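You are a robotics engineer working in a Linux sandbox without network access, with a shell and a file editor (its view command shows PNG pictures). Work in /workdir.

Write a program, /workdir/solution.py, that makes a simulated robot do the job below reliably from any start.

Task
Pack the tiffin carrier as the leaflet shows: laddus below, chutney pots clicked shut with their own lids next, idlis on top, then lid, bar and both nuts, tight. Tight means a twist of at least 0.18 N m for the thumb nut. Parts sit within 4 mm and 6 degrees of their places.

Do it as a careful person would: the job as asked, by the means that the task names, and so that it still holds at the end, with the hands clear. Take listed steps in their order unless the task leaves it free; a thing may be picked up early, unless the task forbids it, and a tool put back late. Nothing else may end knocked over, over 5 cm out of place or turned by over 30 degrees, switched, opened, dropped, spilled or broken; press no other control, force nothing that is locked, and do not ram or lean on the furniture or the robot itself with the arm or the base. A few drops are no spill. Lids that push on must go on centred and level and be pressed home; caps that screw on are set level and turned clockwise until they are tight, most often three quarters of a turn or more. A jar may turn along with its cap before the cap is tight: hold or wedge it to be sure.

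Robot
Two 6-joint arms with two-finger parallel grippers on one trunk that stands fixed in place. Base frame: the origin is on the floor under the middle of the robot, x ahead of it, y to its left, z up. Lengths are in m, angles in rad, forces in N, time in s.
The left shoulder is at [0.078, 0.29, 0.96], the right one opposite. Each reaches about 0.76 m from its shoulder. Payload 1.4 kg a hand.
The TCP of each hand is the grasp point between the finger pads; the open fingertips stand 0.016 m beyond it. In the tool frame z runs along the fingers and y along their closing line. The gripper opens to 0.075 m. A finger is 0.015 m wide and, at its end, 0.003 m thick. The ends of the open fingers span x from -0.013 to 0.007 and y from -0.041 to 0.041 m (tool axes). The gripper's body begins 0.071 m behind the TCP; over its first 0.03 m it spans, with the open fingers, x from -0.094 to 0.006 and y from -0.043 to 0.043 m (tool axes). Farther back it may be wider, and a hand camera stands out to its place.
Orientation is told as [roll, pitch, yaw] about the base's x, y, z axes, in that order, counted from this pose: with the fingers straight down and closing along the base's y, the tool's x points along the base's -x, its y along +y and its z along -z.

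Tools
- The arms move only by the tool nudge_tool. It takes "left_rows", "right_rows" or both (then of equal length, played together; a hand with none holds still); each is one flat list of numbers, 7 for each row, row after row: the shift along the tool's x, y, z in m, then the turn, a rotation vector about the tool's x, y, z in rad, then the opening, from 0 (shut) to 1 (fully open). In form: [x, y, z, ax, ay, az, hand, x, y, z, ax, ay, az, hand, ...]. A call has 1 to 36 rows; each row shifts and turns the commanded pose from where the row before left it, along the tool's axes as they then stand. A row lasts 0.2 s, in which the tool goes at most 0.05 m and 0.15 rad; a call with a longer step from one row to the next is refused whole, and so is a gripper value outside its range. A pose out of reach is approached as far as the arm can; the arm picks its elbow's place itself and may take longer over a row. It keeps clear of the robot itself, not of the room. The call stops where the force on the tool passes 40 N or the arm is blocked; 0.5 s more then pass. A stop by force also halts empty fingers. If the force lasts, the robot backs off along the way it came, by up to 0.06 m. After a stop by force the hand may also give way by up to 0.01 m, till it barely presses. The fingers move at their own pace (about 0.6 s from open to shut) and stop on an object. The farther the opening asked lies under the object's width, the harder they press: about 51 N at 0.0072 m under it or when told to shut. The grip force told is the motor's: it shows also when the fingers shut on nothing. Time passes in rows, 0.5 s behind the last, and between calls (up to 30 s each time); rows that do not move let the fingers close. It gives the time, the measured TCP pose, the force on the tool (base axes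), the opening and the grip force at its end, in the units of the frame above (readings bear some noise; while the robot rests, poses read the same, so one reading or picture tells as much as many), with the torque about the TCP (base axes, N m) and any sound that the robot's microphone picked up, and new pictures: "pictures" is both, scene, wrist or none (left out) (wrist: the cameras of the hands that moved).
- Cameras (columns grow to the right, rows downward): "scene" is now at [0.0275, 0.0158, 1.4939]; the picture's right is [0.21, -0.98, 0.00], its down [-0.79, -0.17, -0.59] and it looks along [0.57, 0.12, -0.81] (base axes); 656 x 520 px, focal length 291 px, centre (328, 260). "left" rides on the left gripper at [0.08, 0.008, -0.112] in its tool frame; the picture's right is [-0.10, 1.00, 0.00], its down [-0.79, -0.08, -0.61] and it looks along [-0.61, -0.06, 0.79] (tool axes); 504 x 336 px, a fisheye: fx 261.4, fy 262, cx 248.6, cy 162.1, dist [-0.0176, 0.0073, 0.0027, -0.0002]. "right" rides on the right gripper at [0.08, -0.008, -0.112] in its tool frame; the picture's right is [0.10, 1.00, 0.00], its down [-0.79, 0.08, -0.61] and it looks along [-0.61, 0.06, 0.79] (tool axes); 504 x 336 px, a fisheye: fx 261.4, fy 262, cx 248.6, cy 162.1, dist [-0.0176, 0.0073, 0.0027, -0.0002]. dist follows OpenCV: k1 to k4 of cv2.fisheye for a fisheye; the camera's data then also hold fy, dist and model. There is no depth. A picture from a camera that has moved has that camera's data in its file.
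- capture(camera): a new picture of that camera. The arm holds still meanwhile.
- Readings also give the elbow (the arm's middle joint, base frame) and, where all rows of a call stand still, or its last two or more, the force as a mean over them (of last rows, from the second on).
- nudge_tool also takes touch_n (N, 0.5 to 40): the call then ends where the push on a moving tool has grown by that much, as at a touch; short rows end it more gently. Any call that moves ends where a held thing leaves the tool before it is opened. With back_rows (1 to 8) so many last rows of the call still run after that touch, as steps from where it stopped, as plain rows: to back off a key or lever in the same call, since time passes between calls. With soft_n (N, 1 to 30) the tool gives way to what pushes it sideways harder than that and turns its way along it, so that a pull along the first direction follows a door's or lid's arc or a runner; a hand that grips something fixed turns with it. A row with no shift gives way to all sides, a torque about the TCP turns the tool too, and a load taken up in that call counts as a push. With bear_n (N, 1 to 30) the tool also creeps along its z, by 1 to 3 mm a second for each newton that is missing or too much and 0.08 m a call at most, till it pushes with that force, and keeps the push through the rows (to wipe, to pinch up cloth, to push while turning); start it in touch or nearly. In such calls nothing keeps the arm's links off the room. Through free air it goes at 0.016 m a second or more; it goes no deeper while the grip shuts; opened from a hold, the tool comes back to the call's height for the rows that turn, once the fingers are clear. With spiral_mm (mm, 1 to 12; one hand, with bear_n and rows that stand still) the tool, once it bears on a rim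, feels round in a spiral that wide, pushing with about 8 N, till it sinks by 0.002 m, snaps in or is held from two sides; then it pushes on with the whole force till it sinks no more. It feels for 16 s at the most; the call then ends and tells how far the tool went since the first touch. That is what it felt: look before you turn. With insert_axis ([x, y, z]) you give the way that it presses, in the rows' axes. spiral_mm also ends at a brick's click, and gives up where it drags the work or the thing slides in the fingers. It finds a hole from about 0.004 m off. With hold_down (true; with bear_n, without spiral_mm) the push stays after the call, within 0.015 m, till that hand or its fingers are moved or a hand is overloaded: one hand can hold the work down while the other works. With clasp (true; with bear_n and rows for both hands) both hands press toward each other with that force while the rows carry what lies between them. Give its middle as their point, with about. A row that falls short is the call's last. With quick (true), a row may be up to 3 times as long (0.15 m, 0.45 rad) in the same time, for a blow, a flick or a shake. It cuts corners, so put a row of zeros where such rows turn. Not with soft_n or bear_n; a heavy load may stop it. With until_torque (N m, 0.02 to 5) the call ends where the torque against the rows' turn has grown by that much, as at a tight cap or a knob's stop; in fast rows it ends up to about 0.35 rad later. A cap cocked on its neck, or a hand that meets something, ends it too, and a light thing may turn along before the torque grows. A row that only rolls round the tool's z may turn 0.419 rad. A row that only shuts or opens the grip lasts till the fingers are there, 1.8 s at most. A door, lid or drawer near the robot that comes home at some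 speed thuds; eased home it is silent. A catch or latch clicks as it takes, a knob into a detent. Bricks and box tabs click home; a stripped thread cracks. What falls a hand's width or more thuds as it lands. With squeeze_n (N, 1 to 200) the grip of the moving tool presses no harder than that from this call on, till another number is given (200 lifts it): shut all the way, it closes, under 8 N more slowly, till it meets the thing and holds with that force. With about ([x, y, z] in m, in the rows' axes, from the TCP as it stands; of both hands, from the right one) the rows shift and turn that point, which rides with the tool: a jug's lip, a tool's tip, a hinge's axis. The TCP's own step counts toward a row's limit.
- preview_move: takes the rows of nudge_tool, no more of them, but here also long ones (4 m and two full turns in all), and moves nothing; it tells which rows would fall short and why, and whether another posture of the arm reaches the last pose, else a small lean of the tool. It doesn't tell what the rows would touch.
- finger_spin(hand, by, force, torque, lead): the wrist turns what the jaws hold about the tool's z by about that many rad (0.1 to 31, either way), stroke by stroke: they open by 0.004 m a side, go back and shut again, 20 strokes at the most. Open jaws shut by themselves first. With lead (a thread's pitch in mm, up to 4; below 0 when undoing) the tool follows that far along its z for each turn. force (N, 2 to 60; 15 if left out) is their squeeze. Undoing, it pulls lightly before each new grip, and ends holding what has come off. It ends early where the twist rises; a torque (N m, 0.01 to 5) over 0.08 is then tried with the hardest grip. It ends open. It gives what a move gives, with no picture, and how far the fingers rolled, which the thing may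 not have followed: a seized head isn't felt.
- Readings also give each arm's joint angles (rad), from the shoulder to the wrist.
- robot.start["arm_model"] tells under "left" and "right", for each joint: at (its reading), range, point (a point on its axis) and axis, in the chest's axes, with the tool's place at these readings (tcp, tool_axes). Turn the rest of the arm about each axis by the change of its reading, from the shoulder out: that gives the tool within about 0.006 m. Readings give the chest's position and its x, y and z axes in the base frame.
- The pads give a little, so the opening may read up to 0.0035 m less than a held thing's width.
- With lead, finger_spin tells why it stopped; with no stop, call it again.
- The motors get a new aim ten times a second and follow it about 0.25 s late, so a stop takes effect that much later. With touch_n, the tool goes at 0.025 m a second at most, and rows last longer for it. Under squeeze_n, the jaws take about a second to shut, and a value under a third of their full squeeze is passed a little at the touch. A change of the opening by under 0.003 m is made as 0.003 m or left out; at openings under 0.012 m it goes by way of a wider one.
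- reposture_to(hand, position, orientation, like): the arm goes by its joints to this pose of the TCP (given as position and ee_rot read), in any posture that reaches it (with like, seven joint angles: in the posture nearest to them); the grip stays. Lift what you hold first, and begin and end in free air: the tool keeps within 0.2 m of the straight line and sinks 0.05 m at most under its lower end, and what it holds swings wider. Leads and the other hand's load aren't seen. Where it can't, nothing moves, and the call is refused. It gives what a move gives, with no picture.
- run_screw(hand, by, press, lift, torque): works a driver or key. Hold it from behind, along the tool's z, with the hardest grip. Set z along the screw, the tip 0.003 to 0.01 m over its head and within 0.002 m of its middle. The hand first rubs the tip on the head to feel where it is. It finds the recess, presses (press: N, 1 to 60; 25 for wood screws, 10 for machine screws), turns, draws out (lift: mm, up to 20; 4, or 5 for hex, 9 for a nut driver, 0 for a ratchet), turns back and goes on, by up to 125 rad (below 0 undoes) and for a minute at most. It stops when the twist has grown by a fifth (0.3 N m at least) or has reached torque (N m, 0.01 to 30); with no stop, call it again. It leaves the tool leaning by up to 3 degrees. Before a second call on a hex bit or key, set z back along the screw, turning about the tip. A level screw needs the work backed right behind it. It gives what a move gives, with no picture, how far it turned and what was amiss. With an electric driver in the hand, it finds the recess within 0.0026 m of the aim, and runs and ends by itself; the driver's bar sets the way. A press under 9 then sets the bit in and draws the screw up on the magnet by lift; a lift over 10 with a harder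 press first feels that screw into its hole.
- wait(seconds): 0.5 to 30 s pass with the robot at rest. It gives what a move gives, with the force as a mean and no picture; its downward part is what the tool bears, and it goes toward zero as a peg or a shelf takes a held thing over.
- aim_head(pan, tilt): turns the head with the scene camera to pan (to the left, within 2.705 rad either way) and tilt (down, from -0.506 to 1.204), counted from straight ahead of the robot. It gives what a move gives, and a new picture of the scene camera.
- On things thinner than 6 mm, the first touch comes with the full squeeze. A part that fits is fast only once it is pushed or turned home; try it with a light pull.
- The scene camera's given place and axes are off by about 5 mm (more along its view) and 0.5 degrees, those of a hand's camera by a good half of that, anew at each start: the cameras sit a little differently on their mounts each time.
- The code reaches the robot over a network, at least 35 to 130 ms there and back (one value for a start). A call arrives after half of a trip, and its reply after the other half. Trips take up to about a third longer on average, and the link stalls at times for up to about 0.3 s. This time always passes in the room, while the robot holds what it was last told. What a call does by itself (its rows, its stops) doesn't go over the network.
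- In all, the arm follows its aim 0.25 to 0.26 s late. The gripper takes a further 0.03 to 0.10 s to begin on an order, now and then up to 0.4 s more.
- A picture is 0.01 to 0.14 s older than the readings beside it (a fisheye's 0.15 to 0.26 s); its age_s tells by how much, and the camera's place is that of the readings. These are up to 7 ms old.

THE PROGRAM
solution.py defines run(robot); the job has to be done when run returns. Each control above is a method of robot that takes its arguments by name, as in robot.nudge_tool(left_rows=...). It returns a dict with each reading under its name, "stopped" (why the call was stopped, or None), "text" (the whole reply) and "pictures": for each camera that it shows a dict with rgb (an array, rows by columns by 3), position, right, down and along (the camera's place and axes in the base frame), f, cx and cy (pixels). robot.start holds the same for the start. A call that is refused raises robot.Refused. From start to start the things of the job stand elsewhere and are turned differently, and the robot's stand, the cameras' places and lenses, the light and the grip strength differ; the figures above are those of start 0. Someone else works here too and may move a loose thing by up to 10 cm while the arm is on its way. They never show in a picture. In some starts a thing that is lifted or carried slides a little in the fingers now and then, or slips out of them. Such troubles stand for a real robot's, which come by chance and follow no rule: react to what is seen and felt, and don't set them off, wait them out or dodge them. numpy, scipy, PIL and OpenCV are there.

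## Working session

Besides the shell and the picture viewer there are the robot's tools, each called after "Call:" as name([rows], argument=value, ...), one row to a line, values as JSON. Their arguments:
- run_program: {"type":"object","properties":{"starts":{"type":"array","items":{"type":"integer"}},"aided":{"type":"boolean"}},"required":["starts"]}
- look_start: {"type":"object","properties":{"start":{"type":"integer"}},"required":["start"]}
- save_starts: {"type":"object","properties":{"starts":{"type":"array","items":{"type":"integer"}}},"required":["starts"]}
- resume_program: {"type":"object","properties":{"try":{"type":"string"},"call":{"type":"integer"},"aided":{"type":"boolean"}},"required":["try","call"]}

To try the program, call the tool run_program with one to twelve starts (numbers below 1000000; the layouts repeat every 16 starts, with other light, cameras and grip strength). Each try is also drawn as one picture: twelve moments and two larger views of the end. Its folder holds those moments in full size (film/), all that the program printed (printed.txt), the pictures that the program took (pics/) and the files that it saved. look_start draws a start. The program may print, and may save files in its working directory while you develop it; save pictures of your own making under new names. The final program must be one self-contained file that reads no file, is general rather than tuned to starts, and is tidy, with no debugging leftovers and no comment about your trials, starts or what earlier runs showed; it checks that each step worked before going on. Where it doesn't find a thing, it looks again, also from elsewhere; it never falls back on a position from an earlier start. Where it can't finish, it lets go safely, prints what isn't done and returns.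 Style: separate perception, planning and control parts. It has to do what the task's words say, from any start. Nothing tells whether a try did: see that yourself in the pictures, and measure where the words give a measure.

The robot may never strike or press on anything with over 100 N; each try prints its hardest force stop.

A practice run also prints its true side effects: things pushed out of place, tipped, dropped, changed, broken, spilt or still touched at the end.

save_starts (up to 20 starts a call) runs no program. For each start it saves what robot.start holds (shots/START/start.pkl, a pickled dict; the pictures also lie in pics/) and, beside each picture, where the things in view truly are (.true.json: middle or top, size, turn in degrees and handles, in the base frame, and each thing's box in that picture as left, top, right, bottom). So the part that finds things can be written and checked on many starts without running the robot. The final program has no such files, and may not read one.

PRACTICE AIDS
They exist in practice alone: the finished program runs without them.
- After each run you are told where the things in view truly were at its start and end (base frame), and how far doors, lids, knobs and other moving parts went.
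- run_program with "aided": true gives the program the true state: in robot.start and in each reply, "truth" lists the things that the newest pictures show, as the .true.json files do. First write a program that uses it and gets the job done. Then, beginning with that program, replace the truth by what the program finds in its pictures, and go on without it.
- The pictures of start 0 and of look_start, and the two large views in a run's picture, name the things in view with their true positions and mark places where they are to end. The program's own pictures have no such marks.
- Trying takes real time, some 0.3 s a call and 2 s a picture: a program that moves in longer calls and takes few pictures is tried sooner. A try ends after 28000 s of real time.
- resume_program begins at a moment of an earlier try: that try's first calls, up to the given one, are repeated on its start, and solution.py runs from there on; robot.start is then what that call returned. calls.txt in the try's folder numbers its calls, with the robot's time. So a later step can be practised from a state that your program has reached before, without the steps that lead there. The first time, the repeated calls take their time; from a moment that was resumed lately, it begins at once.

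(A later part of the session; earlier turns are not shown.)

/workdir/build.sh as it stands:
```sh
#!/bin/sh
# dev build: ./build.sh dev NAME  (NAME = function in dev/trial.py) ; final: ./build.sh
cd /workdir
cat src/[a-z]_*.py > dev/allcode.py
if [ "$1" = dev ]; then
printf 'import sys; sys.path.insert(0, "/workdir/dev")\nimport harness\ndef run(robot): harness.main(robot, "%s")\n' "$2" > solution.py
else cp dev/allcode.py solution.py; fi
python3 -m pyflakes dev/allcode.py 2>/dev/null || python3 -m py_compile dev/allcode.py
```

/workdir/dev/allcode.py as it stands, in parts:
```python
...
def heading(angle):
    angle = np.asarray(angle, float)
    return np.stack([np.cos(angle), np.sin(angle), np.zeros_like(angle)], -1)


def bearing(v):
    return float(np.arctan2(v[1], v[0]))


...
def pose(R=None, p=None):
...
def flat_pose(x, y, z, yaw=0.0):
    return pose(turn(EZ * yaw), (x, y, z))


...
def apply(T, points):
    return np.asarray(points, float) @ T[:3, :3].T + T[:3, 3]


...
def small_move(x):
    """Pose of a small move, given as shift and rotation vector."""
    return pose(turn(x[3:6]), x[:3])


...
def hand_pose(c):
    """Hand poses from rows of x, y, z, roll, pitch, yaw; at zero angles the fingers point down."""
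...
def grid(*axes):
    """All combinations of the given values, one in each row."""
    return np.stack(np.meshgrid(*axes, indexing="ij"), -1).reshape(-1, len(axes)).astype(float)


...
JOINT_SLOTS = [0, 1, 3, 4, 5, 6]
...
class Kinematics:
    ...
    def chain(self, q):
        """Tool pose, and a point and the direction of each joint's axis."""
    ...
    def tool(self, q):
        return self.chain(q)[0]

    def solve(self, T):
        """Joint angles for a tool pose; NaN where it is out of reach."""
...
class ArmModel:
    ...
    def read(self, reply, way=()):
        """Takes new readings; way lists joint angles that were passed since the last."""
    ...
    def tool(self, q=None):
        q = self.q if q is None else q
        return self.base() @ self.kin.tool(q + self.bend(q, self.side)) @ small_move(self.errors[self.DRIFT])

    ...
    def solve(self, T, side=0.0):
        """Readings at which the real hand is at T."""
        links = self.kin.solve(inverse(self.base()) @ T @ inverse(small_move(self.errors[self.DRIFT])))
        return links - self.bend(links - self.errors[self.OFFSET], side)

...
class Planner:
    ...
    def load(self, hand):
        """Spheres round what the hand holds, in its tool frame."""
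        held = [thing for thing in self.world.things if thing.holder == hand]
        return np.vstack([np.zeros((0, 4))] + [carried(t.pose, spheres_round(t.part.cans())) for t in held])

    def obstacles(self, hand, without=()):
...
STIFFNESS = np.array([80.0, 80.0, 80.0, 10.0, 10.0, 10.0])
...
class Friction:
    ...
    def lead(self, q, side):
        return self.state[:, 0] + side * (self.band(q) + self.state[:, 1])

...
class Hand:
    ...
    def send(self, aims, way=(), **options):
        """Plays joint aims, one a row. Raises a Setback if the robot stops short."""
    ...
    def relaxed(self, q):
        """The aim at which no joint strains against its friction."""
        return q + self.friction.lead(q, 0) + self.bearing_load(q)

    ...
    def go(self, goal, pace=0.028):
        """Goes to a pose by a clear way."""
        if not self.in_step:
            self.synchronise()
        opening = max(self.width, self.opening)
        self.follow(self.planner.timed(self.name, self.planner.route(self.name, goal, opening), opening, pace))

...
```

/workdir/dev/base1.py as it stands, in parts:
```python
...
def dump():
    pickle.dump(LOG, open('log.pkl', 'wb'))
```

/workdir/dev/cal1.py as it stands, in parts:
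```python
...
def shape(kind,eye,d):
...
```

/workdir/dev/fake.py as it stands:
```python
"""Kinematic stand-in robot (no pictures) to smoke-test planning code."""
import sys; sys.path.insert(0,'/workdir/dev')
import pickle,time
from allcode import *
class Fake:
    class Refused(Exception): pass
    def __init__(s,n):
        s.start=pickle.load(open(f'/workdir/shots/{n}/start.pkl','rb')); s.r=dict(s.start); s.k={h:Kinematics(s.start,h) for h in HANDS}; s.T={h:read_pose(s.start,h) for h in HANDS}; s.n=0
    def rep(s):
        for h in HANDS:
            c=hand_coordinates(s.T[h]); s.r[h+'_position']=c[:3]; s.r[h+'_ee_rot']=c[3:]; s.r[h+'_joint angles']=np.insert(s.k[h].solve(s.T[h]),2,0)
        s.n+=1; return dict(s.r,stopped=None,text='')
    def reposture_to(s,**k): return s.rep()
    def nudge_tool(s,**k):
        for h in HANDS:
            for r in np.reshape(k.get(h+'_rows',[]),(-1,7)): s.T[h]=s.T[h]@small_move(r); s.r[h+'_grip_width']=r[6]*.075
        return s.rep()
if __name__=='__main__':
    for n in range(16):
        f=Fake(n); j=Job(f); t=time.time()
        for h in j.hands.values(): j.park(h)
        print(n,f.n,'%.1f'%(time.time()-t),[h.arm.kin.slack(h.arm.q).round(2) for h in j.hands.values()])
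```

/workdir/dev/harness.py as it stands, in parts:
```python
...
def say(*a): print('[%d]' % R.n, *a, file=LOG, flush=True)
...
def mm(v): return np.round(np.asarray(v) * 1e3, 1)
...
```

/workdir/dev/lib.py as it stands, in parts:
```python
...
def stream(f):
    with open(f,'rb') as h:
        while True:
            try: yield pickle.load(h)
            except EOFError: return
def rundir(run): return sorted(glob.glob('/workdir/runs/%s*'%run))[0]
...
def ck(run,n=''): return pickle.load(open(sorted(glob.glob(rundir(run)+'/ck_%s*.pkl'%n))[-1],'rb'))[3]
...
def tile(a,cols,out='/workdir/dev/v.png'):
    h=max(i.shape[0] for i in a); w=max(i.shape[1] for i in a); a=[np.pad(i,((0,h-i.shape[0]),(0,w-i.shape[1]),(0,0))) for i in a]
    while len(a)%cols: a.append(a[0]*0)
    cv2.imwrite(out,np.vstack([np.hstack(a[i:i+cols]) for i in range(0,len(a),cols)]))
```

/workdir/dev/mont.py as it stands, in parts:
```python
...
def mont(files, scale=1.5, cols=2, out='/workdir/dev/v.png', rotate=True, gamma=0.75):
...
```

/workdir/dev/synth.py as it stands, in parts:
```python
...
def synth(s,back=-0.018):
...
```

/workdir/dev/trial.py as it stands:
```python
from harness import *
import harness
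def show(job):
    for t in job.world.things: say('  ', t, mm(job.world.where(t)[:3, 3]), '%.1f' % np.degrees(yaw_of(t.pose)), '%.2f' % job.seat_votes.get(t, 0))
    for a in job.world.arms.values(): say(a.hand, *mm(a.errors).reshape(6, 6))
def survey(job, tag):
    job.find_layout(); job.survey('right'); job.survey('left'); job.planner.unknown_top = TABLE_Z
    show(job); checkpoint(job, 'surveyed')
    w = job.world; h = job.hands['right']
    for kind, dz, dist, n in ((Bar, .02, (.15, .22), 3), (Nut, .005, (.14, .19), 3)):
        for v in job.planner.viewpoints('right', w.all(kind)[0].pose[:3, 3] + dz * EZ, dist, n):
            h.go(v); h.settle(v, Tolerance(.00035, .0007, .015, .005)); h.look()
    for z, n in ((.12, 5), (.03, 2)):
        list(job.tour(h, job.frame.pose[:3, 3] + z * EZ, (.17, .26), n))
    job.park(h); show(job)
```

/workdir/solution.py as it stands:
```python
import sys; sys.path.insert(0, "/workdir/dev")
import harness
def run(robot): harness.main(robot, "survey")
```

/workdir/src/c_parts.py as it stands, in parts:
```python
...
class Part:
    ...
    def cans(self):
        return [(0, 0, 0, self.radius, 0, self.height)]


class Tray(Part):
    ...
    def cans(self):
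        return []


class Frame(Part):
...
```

View /workdir/dev/v.png

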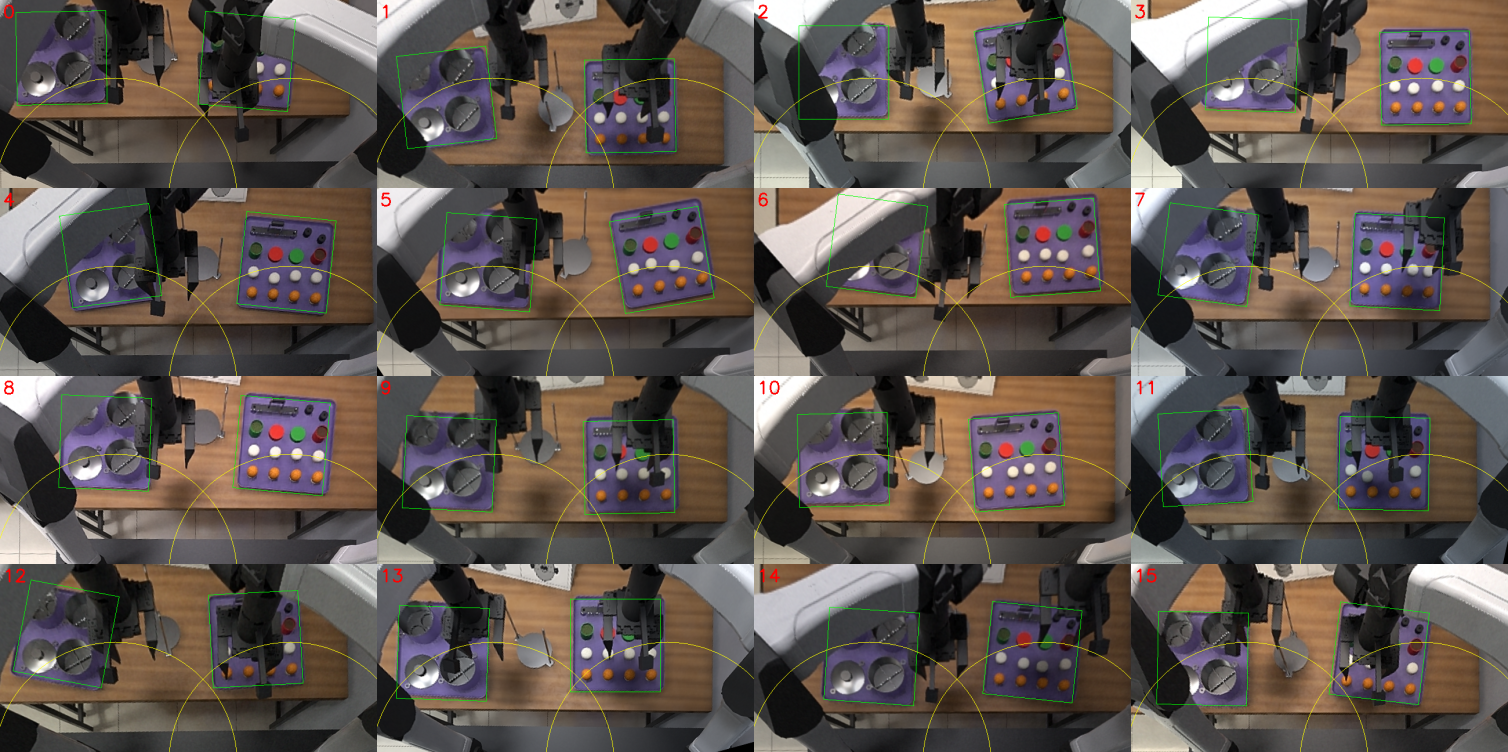

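```bash
cd /workdir && cat > dev/feas.py <<'E'
exec(open('/workdir/dev/synth.py').read().split("if __name__")[0])
def pinch(c,inset):
    return hand_pose(c)@pose(p=[0.0005+0.4*inset,0,inset-0.016])
YAWS=np.arange(-np.pi,np.pi,np.pi/12); TILTS=np.arange(-0.1,0.95,0.1)
def round_holds(z,inset,tilts=TILTS,rolls=(0,)):
    c=grid([0],[0],[z],rolls,-np.asarray(tilts),YAWS); return pinch(c,inset).reshape(-1,len(YAWS),4,4)
def twofold(T): return np.stack([T,flat_pose(0,0,0,np.pi)@T],1)
def tin_holds():
    a,s,t=grid(np.radians(np.arange(50,131,10)),[1,-1],TILTS[1:]).T
    c=np.c_[(TIN_R-.002)*heading(a)+EZ*(TIN_H-.014),0*a,-t,a+s*np.pi/2]; return twofold(pinch(c,.006))
def bar_holds():
    c=grid([0],[0],[HANDLE_Z-.006],[0],-TILTS,[np.pi/2]); return twofold(pinch(c,.008))
H=dict(tin=(tin_holds(),.018,.012),lid=(twofold(round_holds(.013,.004).reshape(-1,4,4)[::1]),.05,.04),
  laddu=(round_holds(LADDU_R,.005,TILTS[::2],(-.4,-.2,0,.2,.4)).reshape(1,-1,4,4),.048,.039),
  idli=(round_holds(.0115,.005,TILTS,(-.15,0,.15)),.052,.043),pot=(round_holds(POT_H-.007,.005),.056,.047),cap=(round_holds(.007,.004),.06,.053),
  bar=(bar_holds(),.066,.06),nut=(round_holds(.009,.004),.04,.034))
def dividers(T):
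    t=np.linspace(-.055,.055,37); P=apply(T,np.vstack([grid(t,[0],[0]),grid([0],t,[0])]))
    return np.c_[P[:,:2],np.tile([0,.0015,0,T[2,3]+DIVIDER_H],(len(P),1))]
def cans_at(part,T):
    c=np.array(part.cans(),float); f=apply(T,c[:,[0,1,4]]); return np.c_[f[:,:2],c[:,2:4],f[:,2],f[:,2]+c[:,5]-c[:,4]]
def ease(j,hand,T,opening,cans,lift):
    sh=T.shape[:-2]; return j.planner.ease(hand,T.reshape(-1,4,4),opening,cans,lift).reshape(sh)
def picks(j):
    w=j.world; out={}; tins=w.all(Tin)
    def one(key,t,kind,hand,gone,lift): out[key]=ease(j,hand,t.pose@H[kind][0],H[kind][1],j.planner.obstacles(hand,[t,j.frame]+gone),lift).max(1)
    one('t0',tins[0],'tin','left',[],.02); one('t1',tins[2],'tin','left',tins[:1],.03); one('t2',tins[1],'tin','left',[tins[0],tins[2]],.02); one('lid',w.all(Lid)[0],'lid','left',tins,.02)
    for k,t in enumerate(w.all(Pot)): one('p%d'%k,t,'pot','right',w.all(Laddu),.03)
    for k,t in enumerate(w.all(Cap)[::-1]): one('c%d'%k,t,'cap','right',w.all(Laddu)+w.all(Pot),.03)
    one('idli',w.all(Idli)[0],'idli','right',w.all(Laddu)+w.all(Pot)+w.all(Cap),.03)
    rest=w.all(Laddu)+w.all(Pot)+w.all(Cap)+w.all(Idli)
    one('bar',w.all(Bar)[0],'bar','right',rest,.03)
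    for k,t in enumerate(w.all(Nut)): one('n%d'%k,t,'nut','right',rest+w.all(Bar),.03)
    return out
def places(j,F,pk,only=None):
    fr=cans_at(Frame(),F); tin=[F@pose(p=[0,0,PLATE_H+.045*k]) for k in range(4)]; out={}
    def e(hand,T,kind,cans,lift,op=2): return ease(j,hand,T@H[kind][0],H[kind][op],np.vstack(cans),lift)
    if only in (None,'left'):
        top=F@pose(p=[0,0,ROD_TOP-TIN_EAR_Z+.005])
        for k in range(3):
            a=np.minimum(e('left',tin[k],'tin',[fr],.0),e('left',top,'tin',[fr],.045)).max(1); out['t%d'%k]=np.minimum(a,pk['t%d'%k]).max()
        out['lid']=np.minimum(e('left',F@pose(p=[0,0,ROD_TOP]),'lid',[fr],.01).max(1),pk['lid']).max()
    if only in (None,'right'):
        q=[.032*heading(a) for a in np.pi/4+np.pi/2*np.arange(4)]
        out['lad']=[e('right',tin[0]@pose(p=x+EZ*(TIN_FLOOR+.003)),'laddu',[fr,cans_at(Tin(),tin[0]),dividers(tin[0])],.05).max() for x in q]
        out['idl']=[np.minimum(e('right',tin[2]@pose(p=x+EZ*(TIN_FLOOR+.008)),'idli',[fr,cans_at(Tin(),tin[2]),dividers(tin[2])],.045).max(1),pk['idli']).max() for x in q]
        s=np.sign(F[1,0]); seats=[tin[1]@pose(p=[s*k*SEAT_X,0,TIN_FLOOR]) for k in (1,-1)]; base=[fr,cans_at(Tin(),tin[1])]
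        out['pot']=[np.minimum(e('right',seats[k],'pot',base,.05).max(1),pk['p%d'%k]).max() for k in range(2)]
        out['cap']=[np.minimum(e('right',seats[k]@pose(p=EZ*.019),'cap',base+[cans_at(Pot('red'),seats[1-k])],.03).max(1),pk['c%d'%k]).max() for k in range(2)]
        out['bar']=np.minimum(e('right',F@pose(p=[0,0,ROD_TOP]),'bar',[fr],.01).max(1),pk['bar']).max()
    return out
fmt=lambda o:' '.join('%s %s'%(k,np.round(np.asarray(v)*1e3).astype(int)) for k,v in o.items())
if __name__=='__main__':
  for s in map(int,sys.argv[1:]):
    j=synth(s); t0=time.time(); pk=picks(j); print(s,'pick',fmt({k:v.max() for k,v in pk.items()}),'%.1fs'%(time.time()-t0))
    L,R=j.trays['left'].pose,j.trays['right'].pose; x=(L[0,3]+R[0,3])/2-.16+.025; yr=apply(R,[-.13,.155,0])[1]+.085; yl=apply(L,[-.13,-.155,0])[1]-.085
    print('  x %.3f y %.3f..%.3f'%(x,yr,yl))
    b=bearing(np.array([x-.06,yr+.3]))
    for rel in (-90,-70,-45,-20,0,20,45,70):
        t0=time.time(); print('  rel',rel,'abs %.0f'%(np.degrees(b)+rel),fmt(places(j,flat_pose(x,yr,TABLE_Z,b+np.radians(rel)),pk)),'%.1fs'%(time.time()-t0))
E
python3 dev/feas.py 0 6 1
```

```text
0 pick t0 30 t1 18 t2 24 lid 29 p0 17 p1 17 c0 12 c1 12 idli 19 bar 21 n0 13 n1 4 0.2s
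  x 0.409 y 0.100..0.246
  rel -90 abs -41 t0 24 t1 18 t2 24 lid 29 lad [2 2 1 1] idl [0 0 0 0] pot [4 5] cap [3 6] bar 21 0.2s
  rel -70 abs -21 t0 24 t1 18 t2 24 lid 28 lad [2 2 1 1] idl [0 1 0 0] pot [1 7] cap [1 6] bar 21 0.2s
  rel -45 abs 4 t0 24 t1 18 t2 24 lid 28 lad [2 2 1 1] idl [0 0 0 2] pot [ 7 -1] cap [6 0] bar 21 0.2s
  rel -20 abs 29 t0 21 t1 15 t2 20 lid 29 lad [2 2 0 2] idl [0 0 0 0] pot [7 0] cap [ 6 -5] bar -101 0.2s
  rel 0 abs 49 t0 20 t1 16 t2 20 lid 29 lad [2 0 0 2] idl [ 0  0 -1  0] pot [7 0] cap [ 6 -5] bar -101 0.2s
  rel 20 abs 69 t0 22 t1 18 t2 24 lid 29 lad [2 0 2 2] idl [0 0 0 0] pot [ 7 -1] cap [6 0] bar -101 0.2s
  rel 45 abs 94 t0 24 t1 18 t2 24 lid 29 lad [1 1 2 2] idl [2 0 0 0] pot [7 0] cap [ 6 -1] bar 21 0.2s
  rel 70 abs 119 t0 24 t1 18 t2 24 lid 29 lad [1 1 2 2] idl [0 0 1 0] pot [7 2] cap [6 1] bar 21 0.2s
6 pick t0 30 t1 27 t2 30 lid 30 p0 17 p1 17 c0 12 c1 13 idli 24 bar 30 n0 12 n1 7 0.2s
  x 0.411 y -0.098..0.055
  rel -90 abs -60 t0 21 t1 21 t2 24 lid 25 lad [2 2 3 3] idl [2 2 3 3] pot [7 7] cap [6 6] bar 30 0.3s
  rel -70 abs -40 t0 22 t1 20 t2 21 lid 25 lad [2 3 3 3] idl [0 3 3 3] pot [7 7] cap [6 6] bar 30 0.3s
  rel -45 abs -15 t0 23 t1 10 t2 12 lid 25 lad [2 3 3 3] idl [0 3 3 3] pot [2 7] cap [1 6] bar 30 0.3s
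  rel -20 abs 10 t0 23 t1 -3 t2 7 lid 25 lad [2 3 3 3] idl [0 3 3 3] pot [ 7 -2] cap [6 1] bar 28 0.3s
  rel 0 abs 30 t0 21 t1 14 t2 17 lid 25 lad [3 3 3 2] idl [2 3 3 2] pot [ 7 -2] cap [6 1] bar -4 0.3s
  rel 20 abs 50 t0 20 t1 19 t2 20 lid 25 lad [3 3 3 2] idl [3 3 3 0] pot [ 7 -1] cap [6 1] bar 29 0.3s
  rel 45 abs 75 t0 21 t1 21 t2 24 lid 25 lad [3 3 3 2] idl [3 3 3 0] pot [7 3] cap [6 2] bar 30 0.3s
  rel 70 abs 100 t0 21 t1 21 t2 24 lid 25 lad [3 3 3 2] idl [3 3 3 0] pot [7 7] cap [6 6] bar 30 0.4s
1 pick t0 30 t1 30 t2 30 lid 30 p0 22 p1 22 c0 21 c1 18 idli 24 bar 30 n0 16 n1 15 0.2s
  x 0.265 y 0.064..0.205
  rel -90 abs -29 t0 24 t1 28 t2 30 lid 30 lad [2 2 3 3] idl [2 2 3 3] pot [8 8] cap [8 8] bar 30 0.4s
  rel -70 abs -9 t0 24 t1 28 t2 30 lid 30 lad [2 3 3 3] idl [0 3 3 3] pot [8 8] cap [8 8] bar 30 0.4s
  rel -45 abs 16 t0 24 t1 26 t2 29 lid 30 lad [2 3 3 3] idl [0 3 3 3] pot [7 8] cap [6 8] bar 30 0.4s
  rel -20 abs 41 t0 21 t1 25 t2 28 lid 30 lad [2 3 3 3] idl [0 3 3 2] pot [7 8] cap [6 8] bar 26 0.3s
  rel 0 abs 61 t0 24 t1 25 t2 30 lid 30 lad [3 3 3 2] idl [2 3 3 2] pot [7 8] cap [6 8] bar -1 0.4s
  rel 20 abs 81 t0 24 t1 28 t2 30 lid 30 lad [3 3 3 2] idl [3 3 3 0] pot [7 8] cap [6 8] bar 18 0.4s
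  rel 45 abs 106 t0 24 t1 28 t2 30 lid 30 lad [3 3 3 2] idl [3 3 3 0] pot [7 8] cap [6 8] bar 25 0.4s
  rel 70 abs 131 t0 24 t1 28 t2 30 lid 30 lad [3 3 3 2] idl [3 3 2 0] pot [8 8] cap [8 8] bar 30 0.3s
```

```bash
cd /workdir
ls runs/00[2345]*/pics | tr '\n' ' ' | sed 's/[0-9]*_[a-z]*.json//g' | cut -c1-1500; ls pics | head
```

```text
runs/002_start1/pics:  000_left.png  000_right.png  000_scene.png  runs/003_start1/pics:  000_left.png  000_right.png  000_scene.png  004_scene.png  006_left.png  007_left.png  007_scene.png  008_left.png  010_left.png  011_left.png  014_left.png  015_left.png  017_left.png  019_right.png  021_right.png  022_right.png  023_right.png  024_right.png  026_right.png  runs/004_start1/pics:  000_left.png  000_right.png  000_scene.png  006_scene.png  007_left.png  008_left.png  009_left.png  011_left.png  012_left.png  013_left.png  015_left.png  016_left.png  017_left.png  019_left.png  020_left.png  023_left.png  026_left.png  027_left.png  028_left.png  030_left.png  089_right.png  091_right.png  092_right.png  093_right.png  095_right.png  096_right.png  098_right.png  099_right.png  100_right.png  102_right.png  103_right.png  105_right.png  106_right.png  107_right.png  108_right.png  110_right.png  runs/005_start1/pics:  000_left.png  000_right.png  000_scene.png  006_scene.png  013_right.png  021_right.png  029_right.png  036_right.png  041_right.png  049_right.png  051_right.png  054_right.png  056_right.png  059_right.png  061_right.png  064_right.png  066_right.png  069_right.png  072_right.png  074_right.png  077_right.png  079_right.png  082_right.png  084_right.png  087_right.png  089_right.png  092_right.png  094_right.png  097_right.png  099_right.png  103_right.png  105_right.png  114_left.png  121_left.png  128_left.png  135_left.png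  141_left.png  148_left.png  15
```

```bash
cd /workdir && python3 - <<'E'
import sys; sys.path.insert(0,'dev'); import glob, mont
fs=sorted(glob.glob('runs/003*/pics/*t.png')+glob.glob('runs/004*/pics/*t.png'))
fs=[f for f in fs if '000_' not in f]; print(len(fs),[f.split('/')[1][:3]+':'+f.split('/')[-1][:3] for f in fs]); mont.mont(fs[:36],0.49,6)
E
```

```text
46 ['003:006', '003:007', '003:008', '003:010', '003:011', '003:014', '003:015', '003:017', '003:019', '003:021', '003:022', '003:023', '003:024', '003:026', '004:007', '004:008', '004:009', '004:011', '004:012', '004:013', '004:015', '004:016', '004:017', '004:019', '004:020', '004:023', '004:026', '004:027', '004:028', '004:030', '004:089', '004:091', '004:092', '004:093', '004:095', '004:096', '004:098', '004:099', '004:100', '004:102', '004:103', '004:105', '004:106', '004:107', '004:108', '004:110']
```

View /workdir/dev/v.png

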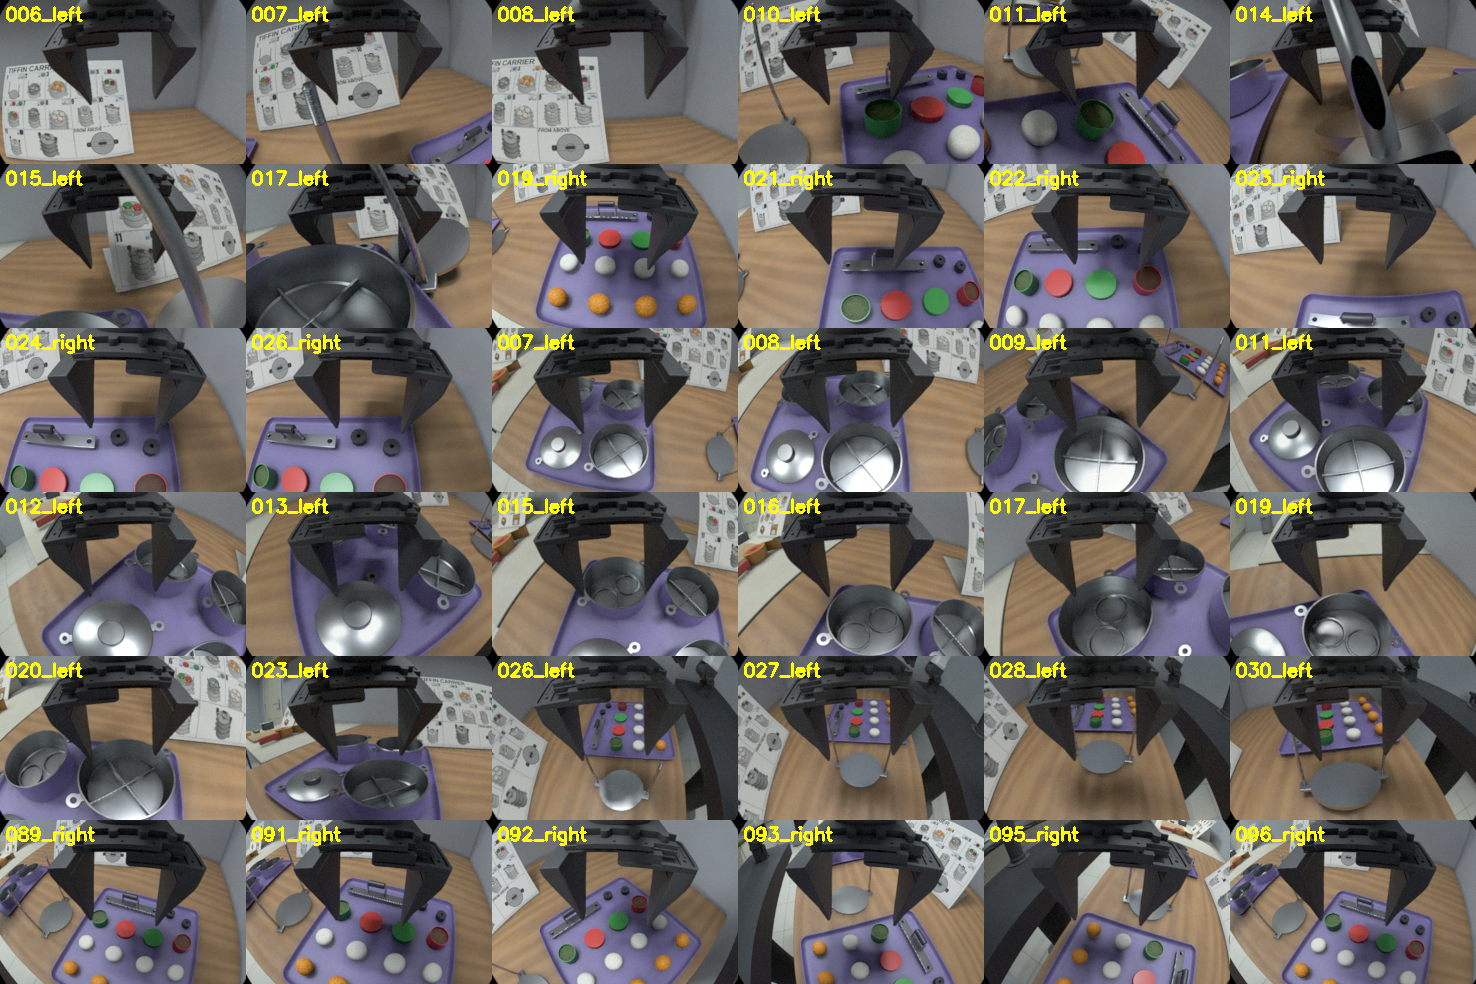

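```bash
cd /workdir && cat >> dev/trial.py <<'E'
def landing(job, tag):
    harness.VERBOSE['move'] = True
    rec = []; dice = np.random.default_rng(1); h = job.hands['right']
    for P in ((.36, -.05, .95, 0, -.4, .6), (.50, -.28, .85, 0, -.5, 0)):
        h.go(hand_pose(P)); q0 = h.arm.q; s = np.array([1, 1, 1, -1, 1, 1.])
        for B, nb, nf in ((.010, 2, 3), (.016, 2, 3), (.006, 2, 2)):
            for k in range(8):
                t = q0 + dice.uniform(-.003, .003, 6); f = h.friction
                back = t - s * B + f.lead(q0, -1.15 * s); aim = t + f.lead(q0, s); before = h.arm.q
                h.send([back] * nb + [aim] * nf + [h.relaxed(t)])
                rec.append(('land', P, B, before, t, h.arm.q)); say(B, mm(t - before), 'miss', mm(h.arm.q - t))
        for side in (1, -1):
            for amp in (1.5, 1.7, 1.9, 2.1, 2.3, 1.9, 1.9):
                before = h.arm.q; f = h.friction
                h.send([before + f.lead(q0, amp * side * s), before + f.lead(q0, -.8 * side * s), h.relaxed(before)])
                rec.append(('kick', P, amp * side, before, h.arm.q)); say('kick', amp * side, mm((h.arm.q - before) * s))
    pickle.dump(rec, open('rec.pkl', 'wb'))
E
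./build.sh dev landing; tail -3 runs/011_start11/calls.txt; sed -n 55,64p runs/011_start11/calls.txt | cut -c1-150
```

```text
147 332.6 s nudge_tool
148 332.7 s capture
149 339.0 s nudge_tool
55 156.3 s capture
56 160.6 s nudge_tool
57 160.7 s capture
58 166.4 s nudge_tool
59 166.5 s capture
60 172.6 s nudge_tool
61 177.8 s nudge_tool
62 179.0 s nudge_tool
63 180.2 s nudge_tool
64 181.4 s nudge_tool
```

Call:
resume_program(try="011_start11", call=60, aided=true)

```text
start 11: the program ran to its end; ended at 303 s after 78 calls; force stops 0; side effects: none; picture: runs/012_start11/film.png
truly, at the start (base frame, m): tiffin frame middle [0.441, 0.14, 0.831], turned -127.0 degrees; divided tin middle [0.396, 0.367, 0.768], turned -47.0 degrees; pot tin middle [0.54, 0.519, 0.768], turned -37.0 degrees; divided tin middle [0.547, 0.376, 0.768], turned -45.0 degrees; tiffin lid middle [0.388, 0.511, 0.753], turned -39.0 degrees; laddu middle [0.34, -0.062, 0.763], turned -91.0 degrees; idli middle [0.413, -0.064, 0.755], turned -91.0 degrees; laddu middle [0.339, -0.134, 0.763], turned -91.0 degrees; idli middle [0.392, -0.118, 0.755], turned -173.0 degrees; laddu middle [0.337, -0.206, 0.763], turned -91.0 degrees; idli middle [0.41, -0.208, 0.755], turned -91.0 degrees; laddu middle [0.335, -0.278, 0.763], turned -91.0 degrees; idli middle [0.408, -0.28, 0.755], turned -91.0 degrees; chutney pot middle [0.486, -0.066, 0.757], turned -91.0 degrees; chutney pot middle [0.481, -0.282, 0.757], turned -91.0 degrees; carrying bar middle [0.558, -0.125, 0.772], turned -91.0 degrees
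truly, at the end (base frame, m): tiffin frame middle [0.441, 0.14, 0.831], turned -127.0 degrees; divided tin middle [0.396, 0.367, 0.768], turned -47.0 degrees; pot tin middle [0.54, 0.519, 0.768], turned -37.0 degrees; divided tin middle [0.547, 0.376, 0.768], turned -45.0 degrees; tiffin lid middle [0.388, 0.511, 0.753], turned -39.0 degrees; laddu middle [0.34, -0.062, 0.763], turned -91.0 degrees; idli middle [0.413, -0.064, 0.755], turned -91.0 degrees; laddu middle [0.339, -0.134, 0.763], turned -91.0 degrees; idli middle [0.392, -0.118, 0.755], turned -173.0 degrees; laddu middle [0.337, -0.206, 0.763], turned -91.0 degrees; idli middle [0.41, -0.208, 0.755], turned -91.0 degrees; laddu middle [0.335, -0.278, 0.763], turned -91.0 degrees; idli middle [0.408, -0.28, 0.755], turned -91.0 degrees; chutney pot middle [0.486, -0.066, 0.757], turned -91.0 degrees; chutney pot middle [0.481, -0.282, 0.757], turned -91.0 degrees; carrying bar middle [0.558, -0.125, 0.772], turned -91.0 degrees
restored /workdir/runs/011_start11/ck_0060.pkl surveyed
calls 138 clock 303.0 real 104 cpu 1
```

```bash
cd /workdir && cut -c1-170 runs/012_start11/log.txt; python3 - <<'E'
import pickle,numpy as np
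np.set_printoptions(precision=1,suppress=True)
r=pickle.load(open('/workdir/runs/012_start11/rec.pkl','rb'))
for P in {x[1] for x in r}:
    for B in (.01,.016,.006):
        m=np.array([x[5]-x[4] for x in r if x[0]=='land' and x[1]==P and x[2]==B])*1e3; print(P[0],B,'mean',m.mean(0),'sd',m.std(0,ddof=1))
E
```

```text
[61]   move r 17 [359. -52. 949.] err [-0.8 -2.4 -0.8] 0.2deg dq [-2. -6. 10. -2.  1. -3.] bend 1.41 F [-0.3, -0.7, -1.2] w 75.1
[62] 0.01 [ 0.1  2.7 -2.1  2.7 -1.1 -0.5] miss [ 4.6  2.8 -6.   4.4  2.3 -0.4]
[63] 0.01 [-2.7 -6.   8.5 -9.9  0.3  1.1] miss [ 3.2  1.3 -1.6  1.6 -1.9 -2.4]
[64] 0.01 [-6.2  1.   0.1  0.9 -1.8  1.6] miss [ 5.9 -0.3 -4.4  3.8  3.  -2. ]
[65] 0.01 [-6.7 -2.8  7.1 -4.9 -0.9  5.4] miss [ 2.1 -2.6  3.8  2.1 -1.7 -2.2]
[66] 0.01 [ 2.4  5.4 -5.1 -2.1 -0.3  2.2] miss [ 8.2  7.7 -0.4 -1.9  1.8  2.2]
[67] 0.01 [-10.9 -11.3   0.9   4.9   0.9  -2.5] miss [10.1 11.2 -3.4  1.5  1.8  5.6]
[68] 0.01 [-13.   -8.7   2.4  -5.7  -1.7  -6. ] miss [11.9  5.   1.8 -3.4  4.1  4.6]
[69] 0.01 [-8.6 -6.6  0.5  6.1 -4.9 -5.2] miss [ 9.  -3.  14.1 -7.3  1.7  4.1]
[70] 0.016 [-11.6   6.3 -15.    9.   -3.6  -3.8] miss [ 2.8 -3.  17.5 -7.6 -0.9 -2.7]
[71] 0.016 [ -2.5  -1.5 -16.4   8.1   5.    0.7] miss [-2.1  2.5 10.6 -7.3 -2.5 -8.4]
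[72] 0.016 [  2.6  -2.9 -11.9   6.4   2.2   7.2] miss [ 0.3  1.5 12.6 -3.9 -1.3 -7.3]
[73] 0.016 [ -0.7   2.3 -11.7   5.4  -2.8   8.5] miss [-1.   7.7 -4.  -0.6 -4.9 -7.5]
[74] 0.016 [ 5.1 -9.   2.7 -5.   8.  10.1] miss [ 7.9 12.9 -4.7  2.   0.4 -1.7]
[75] 0.016 [ -8.3 -10.1   5.1  -0.7   0.2  -2.6] miss [  5.2   9.5 -16.5  12.6   1.2  -0.2]
[76] 0.016 [ -5.2 -14.5  17.5 -13.1  -3.5   0.8] miss [ 4.2 13.5 -6.6  5.7  1.  -0.9]
[77] 0.016 [ -5.  -12.8   4.   -6.7  -1.7   1.6] miss [ 6.7 -6.4 19.7 -5.9  1.3  0.4]
[78] 0.006 [-10.2   9.1 -19.8  10.2   1.   -0.3] miss [ 0.5 -4.1  4.5 -3.7 -3.  -4.9]
[79] 0.006 [ 4.   4.1 -1.9  1.4  2.3  3.5] miss [ 1.8  3.2 -2.5 -1.2 -2.7 -4.3]
[80] 0.006 [-1.1 -5.5 -0.8 -0.4  1.   7.7] miss [ 0.4  1.4  0.1  0.6 -2.6 -5.4]
[81] 0.006 [-2.2 -2.   0.6  1.5  5.   3.5] miss [ 3.8  1.7 -6.4  7.2 -1.7 -2.3]
[82] 0.006 [-4.4  2.6  8.5 -7.5  0.4  1.7] miss [ 0.8 -1.8 -5.7  5.3 -1.4 -3.3]
[83] 0.006 [-3.7 -2.   3.  -5.6  0.6  4.5] miss [-5.  -6.4 -0.4  5.8 -1.5 -7. ]
[84] 0.006 [10.2  9.8  3.4 -3.2  3.2  9.1] miss [-0.6  3.8 -7.5  5.8 -3.  -7.2]
[85] 0.006 [-1.1 -5.4  3.2 -7.5  0.7  2.5] miss [ 1.2 -3.6 -1.1  4.4 -1.6 -3.9]
[86] kick 1.5 [-0.7  0.2  5.1  2.1 -1.5 -0.4]
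[87] kick 1.7 [ 0.7 -0.3  2.4  0.3  2.4  0.6]
[88] kick 1.9 [2.3 0.5 5.  3.6 1.9 0.3]
[89] kick 2.1 [7.4 0.6 4.2 1.1 3.1 3.6]
[90] kick 2.3 [ 2.3 13.4 14.5 11.3  7.6  6.4]
[91] kick 1.9 [1.  2.9 1.  4.9 2.4 0.7]
[92] kick 1.9 [ 1.   2.9 -0.7 -1.3  1.2  1. ]
[93] kick -1.5 [-1.4 -0.3 -6.  -2.2 -0.  -1.4]
[94] kick -1.7 [-3.6 -1.4 -5.8 -4.4 -0.8 -1.6]
[95] kick -1.9 [-9.3 -3.7 -2.5 -1.5 -3.4 -5.9]
[96] kick -2.1 [-11.9 -10.5   0.3  -3.2  -5.9  -7.8]
[97] kick -2.3 [ -5.5 -11.4 -15.6 -10.8  -7.4  -4.6]
[98] kick -1.9 [-0.8 -4.  -1.1 -0.9 -1.1 -2.3]
[99] kick -1.9 [-2.1 -5.   0.4  0.4 -0.9 -0.6]
[100]   move r 16 [ 501. -282.  849.] err [ 0.6 -2.3 -1.1] 0.3deg dq [-4.  3.  1. -4.  4. -2.] bend 1.56 F [-2.5, -0.1, -1.1] w 75.1
[101] 0.01 [ 0.   1.7 -1.2  1.6  0.2 -2.1] miss [ -2.8  -0.1 -10.    9.9  -4.   -4.8]
[102] 0.01 [ 5.6 -2.2 10.  -9.4  1.5  8.3] miss [ 3.5 -0.6 -1.4  7.2 -0.3 -0.4]
[103] 0.01 [-8.2  0.5  1.1 -7.2  1.9  1.8] miss [-2.9  2.6 -3.4  5.1 -3.2 -4.5]
[104] 0.01 [ 5.5 -0.8  5.1 -8.3  3.3  4.2] miss [-1.9 -6.3 11.7  1.1 -7.6 -5.2]
[105] 0.01 [ -0.6   8.1 -10.2  -0.8   9.1   1.9] miss [-1.3 -2.2  6.2  0.3 -6.9 -8.1]
[106] 0.01 [  2.4  -0.7 -10.7   0.5   8.8   7.5] miss [ 2.7 -4.4  5.7  3.6 -1.2 -3. ]
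[107] 0.01 [-0.5  4.  -4.6 -1.1 -4.5  3.1] miss [ 8.8  5.3 -7.7  7.8  1.3  1.5]
[108] 0.01 [-7.3 -6.4 11.5 -9.6  3.4  0.5] miss [  7.9   9.4 -13.9  10.    1.8  -0.6]
[109] 0.016 [-11.7  -6.4   9.  -11.   -4.4  -0.3] miss [ 2.2  7.2 -1.7  3.1 -2.8 -9.4]
[110] 0.016 [ -3.6 -10.4   4.9  -3.5   5.3  10.2] miss [  6.   14.8 -18.   10.5  -2.6  -0.6]
[111] 0.016 [ -1.6 -11.7  18.2 -11.1   2.6  -1.6] miss [  1.9   8.9 -10.7  11.2  -1.2  -4.4]
[112] 0.016 [-6.6 -7.5 10.3 -8.3 -0.3  6.6] miss [ 6.7  6.  -2.2  7.5 -0.9 -1. ]
[113] 0.016 [ -7.  -10.7   3.   -8.7  -1.3   3. ] miss [ 2.3  9.6 -7.   3.4  0.5 -3. ]
[114] 0.016 [-1.6 -7.7  3.8 -2.6  0.2 -1.9] miss [ 3.8  8.6 -1.   3.5 -4.6 -2.1]
[115] 0.016 [ -4.5 -10.7   1.2  -4.6   5.6   7.1] miss [ 5.  -2.7  5.6  4.8 -3.7 -0.9]
[116] 0.016 [ 0.5  6.4 -2.7 -3.   6.6 -4.7] miss [ 2.1 -8.8 11.8  7.8 -3.2 -0.6]
[117] 0.006 [ -7.1   6.2 -15.2  -9.2  -0.9   2.1] miss [-2.6 -2.4  1.4  2.  -2.2 -9.2]
[118] 0.006 [ 3.7  0.9  2.5 -1.7  4.3  7.8] miss [ 1.2 -1.8 -9.7  5.1 -1.4 -6.9]
[119] 0.006 [-0.3  5.4  6.2 -6.7 -2.1  7.2] miss [-0.4 -4.7  3.1  3.3 -2.8 -8. ]
[120] 0.006 [-0.9  3.  -1.2 -0.3  4.6  7.6] miss [-3.4 -8.  -1.8  2.7 -5.9 -5.4]
[121] 0.006 [ 7.1  5.9 -0.4 -2.2  8.5  7.3] miss [ 0.9 -6.8 -3.9  3.8 -5.5 -7.4]
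[122] 0.006 [-5.   8.7  5.4 -4.3  3.5  5.9] miss [-4.1 -1.3 -4.8  1.6 -6.8 -8.4]
[123] 0.006 [ 8.9  2.7  3.5 -6.1  7.1  8.5] miss [ 2.4 -3.3 -1.4  5.7 -4.  -5.7]
[124] 0.006 [-4.2  3.2  0.9 -1.5  5.9 10.7] miss [ 5.6 -3.9 -6.5  5.8 -4.  -4.9]
[125] kick 1.5 [-2.1 -1.2 -0.4  0.2  1.5 -0.4]
[126] kick 1.7 [-0.4  0.5  0.5 -0.8 -0.2 -0.3]
[127] kick 1.9 [0.4 2.6 9.  4.4 1.4 0.4]
[128] kick 2.1 [ 0.1 12.6  6.1  3.3  2.4  2.1]
[129] kick 2.3 [ 8.3 16.2  8.1  9.3  6.   8. ]
[130] kick 1.9 [ 4.6  0.5 11.5  3.7  3.1  2.7]
[131] kick 1.9 [ 4.8  7.8 -1.  -0.7  2.8  2.6]
[132] kick -1.5 [ 0.6  0.7 -4.8 -4.2 -0.5 -1. ]
[133] kick -1.7 [-2.2 -0.2 -9.5 -4.6 -0.8 -2.4]
[134] kick -1.9 [ -6.7 -19.5  -0.8  -7.8  -6.7  -7.2]
[135] kick -2.1 [ -4.5 -13.3  -0.5  -2.6  -7.3  -9.3]
[136] kick -2.3 [ -7.  -17.4 -16.1 -20.7 -10.  -15.3]
[137] kick -1.9 [ -3.4  -3.6 -14.2  -8.1  -3.   -6.3]
[138] kick -1.9 [ -2.7 -10.1  -9.1  -9.9  -0.8  -6.8]
0.36 0.01 mean [6.9 2.8 0.5 0.1 1.4 1.2] sd [3.5 5.  6.4 4.  2.1 3.3]
0.36 0.016 mean [ 3.   4.8  3.6 -0.6 -0.7 -3.5] sd [ 3.6  7.3 13.2  7.1  2.2  3.6]
0.36 0.006 mean [ 0.4 -0.7 -2.4  3.  -2.2 -4.8] sd [2.5 3.7 4.  3.9 0.7 1.7]
0.5 0.01 mean [ 1.7  0.5 -1.6  5.6 -2.5 -3.1] sd [4.7 5.1 8.9 3.7 3.5 3.1]
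0.5 0.016 mean [ 3.7  5.5 -2.9  6.5 -2.3 -2.8] sd [1.9 7.5 9.2 3.2 1.7 3. ]
0.5 0.006 mean [-0.1 -4.  -3.   3.8 -4.1 -7. ] sd [3.3 2.4 4.2 1.6 1.9 1.5]
```

```bash
cd /workdir && cat > /tmp/a.py <<'E'
exec(open('/workdir/dev/lib.py').read())
np.set_printoptions(precision=1,suppress=True,linewidth=200)
j=ck('011_start11'); k=j.world.arms['right'].kin; aim=j.hands['right'].aim; T=k.tool(aim)
for n,name,kw,r in stream(rundir('012')+'/calls.pkl'):
    for row in np.reshape(kw['right_rows'],(-1,7)): T=T@small_move(row)
    q=np.array(r['right_joint angles'])[JOINT_SLOTS]; Tq,P,A=k.chain(q); J=np.vstack([np.cross(A,Tq[:3,3]-P).T,A.T])
    tau=J.T@np.r_[r['right_ft_force'],r['right_torque']]
    if n<86: print(n,r['clock'],'aim-q',(k.solve(T)-q)*1e3,'tau/k',-tau/STIFFNESS*1e3,'cart',(T[:3,3]-Tq[:3,3])*1e3,r['right_ft_force'])
    if n==70: print(r['text'])
E
python3 /tmp/a.py
```

```text
61 177.2 aim-q [ 1.4 -2.1 -9.6 -0.2 -0.8 -0.3] tau/k [  1.9  -6.1  -7.3 -26.6  -7.6   1.8] cart [1.5 2.1 3.7] [-0.3, -0.7, -1.2]
62 179.0 aim-q [-4.8 -9.4  2.5 -5.7 -2.3 -2.2] tau/k [-2.8  0.9  4.8 30.6  8.2 -4.5] cart [ 1.6 -0.8  3.1] [0.6, 1.3, 0.2]
63 180.7 aim-q [-4.9 -6.7 -2.1 -4.2  1.4 -1.5] tau/k [ 0.3 -4.1 -2.6  1.  -3.5  6.4] cart [ 2.6 -0.7  3.4] [0.3, 0.0, -0.9]
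64 182.5 aim-q [-5.9 -6.4  0.4 -5.6 -2.3 -1.3] tau/k [-4.8  4.  10.6 54.  12.6 -2.5] cart [ 2.2 -0.7  2.6] [1.2, 2.2, 1.0]
65 184.3 aim-q [-3.7 -2.6 -7.9 -4.7  1.8 -0.8] tau/k [ -1.4  -7.8  -9.2 -28.6   5.3  -3.1] cart [3.6 0.6 3.6] [-0.9, -0.3, -1.7]
66 186.1 aim-q [ -9.1 -13.8  -3.2  -0.7  -2.2  -4.9] tau/k [ -6.5  -6.9  -5.1  -3.5  26.  -11.4] cart [ 3.  -2.   6.1] [-0.8, 1.2, -1.5]
67 187.8 aim-q [ -9.8 -17.5  -1.7  -3.7  -2.5  -8.2] tau/k [-2.5 -4.   4.1 46.5 12.2 -1.4] cart [ 3.5 -2.   7.2] [1.5, 1.8, -0.8]
68 189.6 aim-q [-12.7 -10.   -5.7   1.   -4.3  -6.6] tau/k [-5.5 -7.3 -5.  -3.4 22.8 -8.5] cart [ 3.8 -2.7  5.4] [-0.5, 1.1, -1.5]
69 191.4 aim-q [ -9.3  -2.6 -17.4   5.7  -1.1  -7.2] tau/k [ -0.7  -4.1  -6.6 -27.4   2.7  -2.4] cart [ 4.8 -0.9  5.9] [-0.9, -0.5, -0.9]
70 193.2 aim-q [ -4.   -3.2 -20.3   5.4   2.    1.1] tau/k [  3.9 -10.8 -16.6 -71.  -10.9   1.7] cart [4.3 1.2 7.1] [-1.4, -2.1, -2.2]
clock: 193.2
left_position: [0.1511, 0.4758, 0.9936]
left_ee_rot: [0.026, 0.014, 0.894]
left_ft_force: [-0.5, -0.6, -0.2]
left_torque: [0.02, 0.01, -0.03]
left_grip_width: 0.0751
left_grasp_force: 0.0
left_joint angles: [-1.038, -0.108, 0.0, 1.876, 1.384, 1.599, -0.143]
left_elbow: [0.0562, 0.293, 1.222]
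right_position: [0.3612, -0.0561, 0.9477]
right_ee_rot: [-0.004, -0.389, 0.593]
right_ft_force: [-1.4, -2.1, -2.2]
right_torque: [0.0, 0.03, -0.02]
right_grip_width: 0.0751
right_grasp_force: 0.1
right_joint angles: [0.688, 0.257, 0.0, 1.667, 0.831, 1.609, 0.086]
right_elbow: [0.127, -0.2451, 1.2149]
right joints allow a turn about the tool's z of: [1.92, -2.269]
chest position: [0.0001, -0.0, 0.9601]
chest axes: [[1.0, 0.0, 0.0], [0.0, 1.0, 0.0], [0.0, 0.0, 1.0]]
head pan, tilt: [0.099, 0.981]
71 194.9 aim-q [  2.2  -7.7 -14.3   3.8   2.1   5.1] tau/k [  -5.   -18.1  -30.7 -131.6   20.4    0. ] cart [1.8 2.4 7. ] [-4.5, -2.4, -4.0]
72 196.7 aim-q [ -1.3  -8.1 -16.5   2.    0.9   4. ] tau/k [  0.2 -13.7 -22.4 -96.8   0.9   6.1] cart [3.3 2.1 7.9] [-2.6, -2.3, -2.9]
73 198.5 aim-q [  0.4 -12.3  -0.6  -2.6   4.8   5.2] tau/k [  2.9 -11.8 -18.2 -73.1  -7.    4.5] cart [0.9 0.2 4.9] [-1.7, -2.2, -2.6]
74 200.3 aim-q [ -7.5 -19.6   0.1  -4.2  -0.1  -1.2] tau/k [ -1.8  -7.3 -10.2 -38.    6.7   4.9] cart [ 2.7 -1.6  7.5] [-1.2, -0.7, -1.6]
75 202.1 aim-q [ -6.9 -14.8  12.6 -14.9  -1.5  -3.5] tau/k [ -4.6  -5.2  -8.1 -31.6  13.2  -5.7] cart [ 1.9 -1.8  2.5] [-1.6, 0.0, -1.2]
76 203.8 aim-q [ -4.9 -19.8   3.5  -8.4  -0.9  -1.8] tau/k [  0.2 -10.4 -17.4 -79.1   3.    1.1] cart [ 2.1 -0.7  6.7] [-2.1, -1.8, -2.1]
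77 205.6 aim-q [ -7.8  -0.1 -24.    4.7  -1.6  -2.2] tau/k [ -6.4  -5.6  -7.4 -29.6  24.3 -12.2] cart [5.8 1.1 7.1] [-1.6, 0.6, -1.1]
78 207.2 aim-q [-0.3 -2.4 -8.1  2.   2.8  2.9] tau/k [ 2.  -4.4 -4.2 -5.2 -3.   7.2] cart [1.6 0.7 3.3] [0.2, -0.6, -1.1]
79 208.8 aim-q [-2.7 -9.4 -0.5 -0.3  2.1  1.4] tau/k [ -1.   -7.   -7.2 -16.4   4.3   1. ] cart [ 1.1 -0.9  3.7] [-0.5, -0.2, -1.6]
80 210.5 aim-q [-1.9 -6.7 -3.9 -1.9  2.4  0.8] tau/k [  2.   -7.5  -8.1 -22.9  -3.9   7.1] cart [1.9 0.1 3.8] [-0.1, -0.8, -1.6]
81 212.1 aim-q [-3.7 -7.4  2.8 -8.8  0.9 -1. ] tau/k [  1.   -3.2  -4.6 -20.6  -1.3   8.5] cart [ 2.1 -0.4  2.4] [-0.2, -0.7, -0.6]
82 213.7 aim-q [-1.4 -4.1  2.9 -7.2  1.6  0.5] tau/k [ -3.3  -2.7  -2.9 -10.5  14.8   0.9] cart [1.2 0.  1. ] [-0.5, 0.3, -0.5]
83 215.2 aim-q [ 4.8  0.1 -3.7 -7.5  2.7  3.7] tau/k [-1.3  3.9  7.1 28.8  6.7  2.7] cart [1.2 3.  1.5] [0.9, 0.9, 1.0]
84 216.8 aim-q [-0.1 -8.5  3.3 -8.8  2.4  3.8] tau/k [-3.3  1.3  4.4 22.6 14.9  0.4] cart [1.2 0.6 2.6] [0.5, 1.1, 0.4]
85 218.4 aim-q [-1.8 -3.1 -2.9 -6.4  2.1  1.1] tau/k [-0.3  7.7 17.  85.7  1.6  1.3] cart [2.4 0.7 2.4] [2.6, 2.1, 1.7]
```

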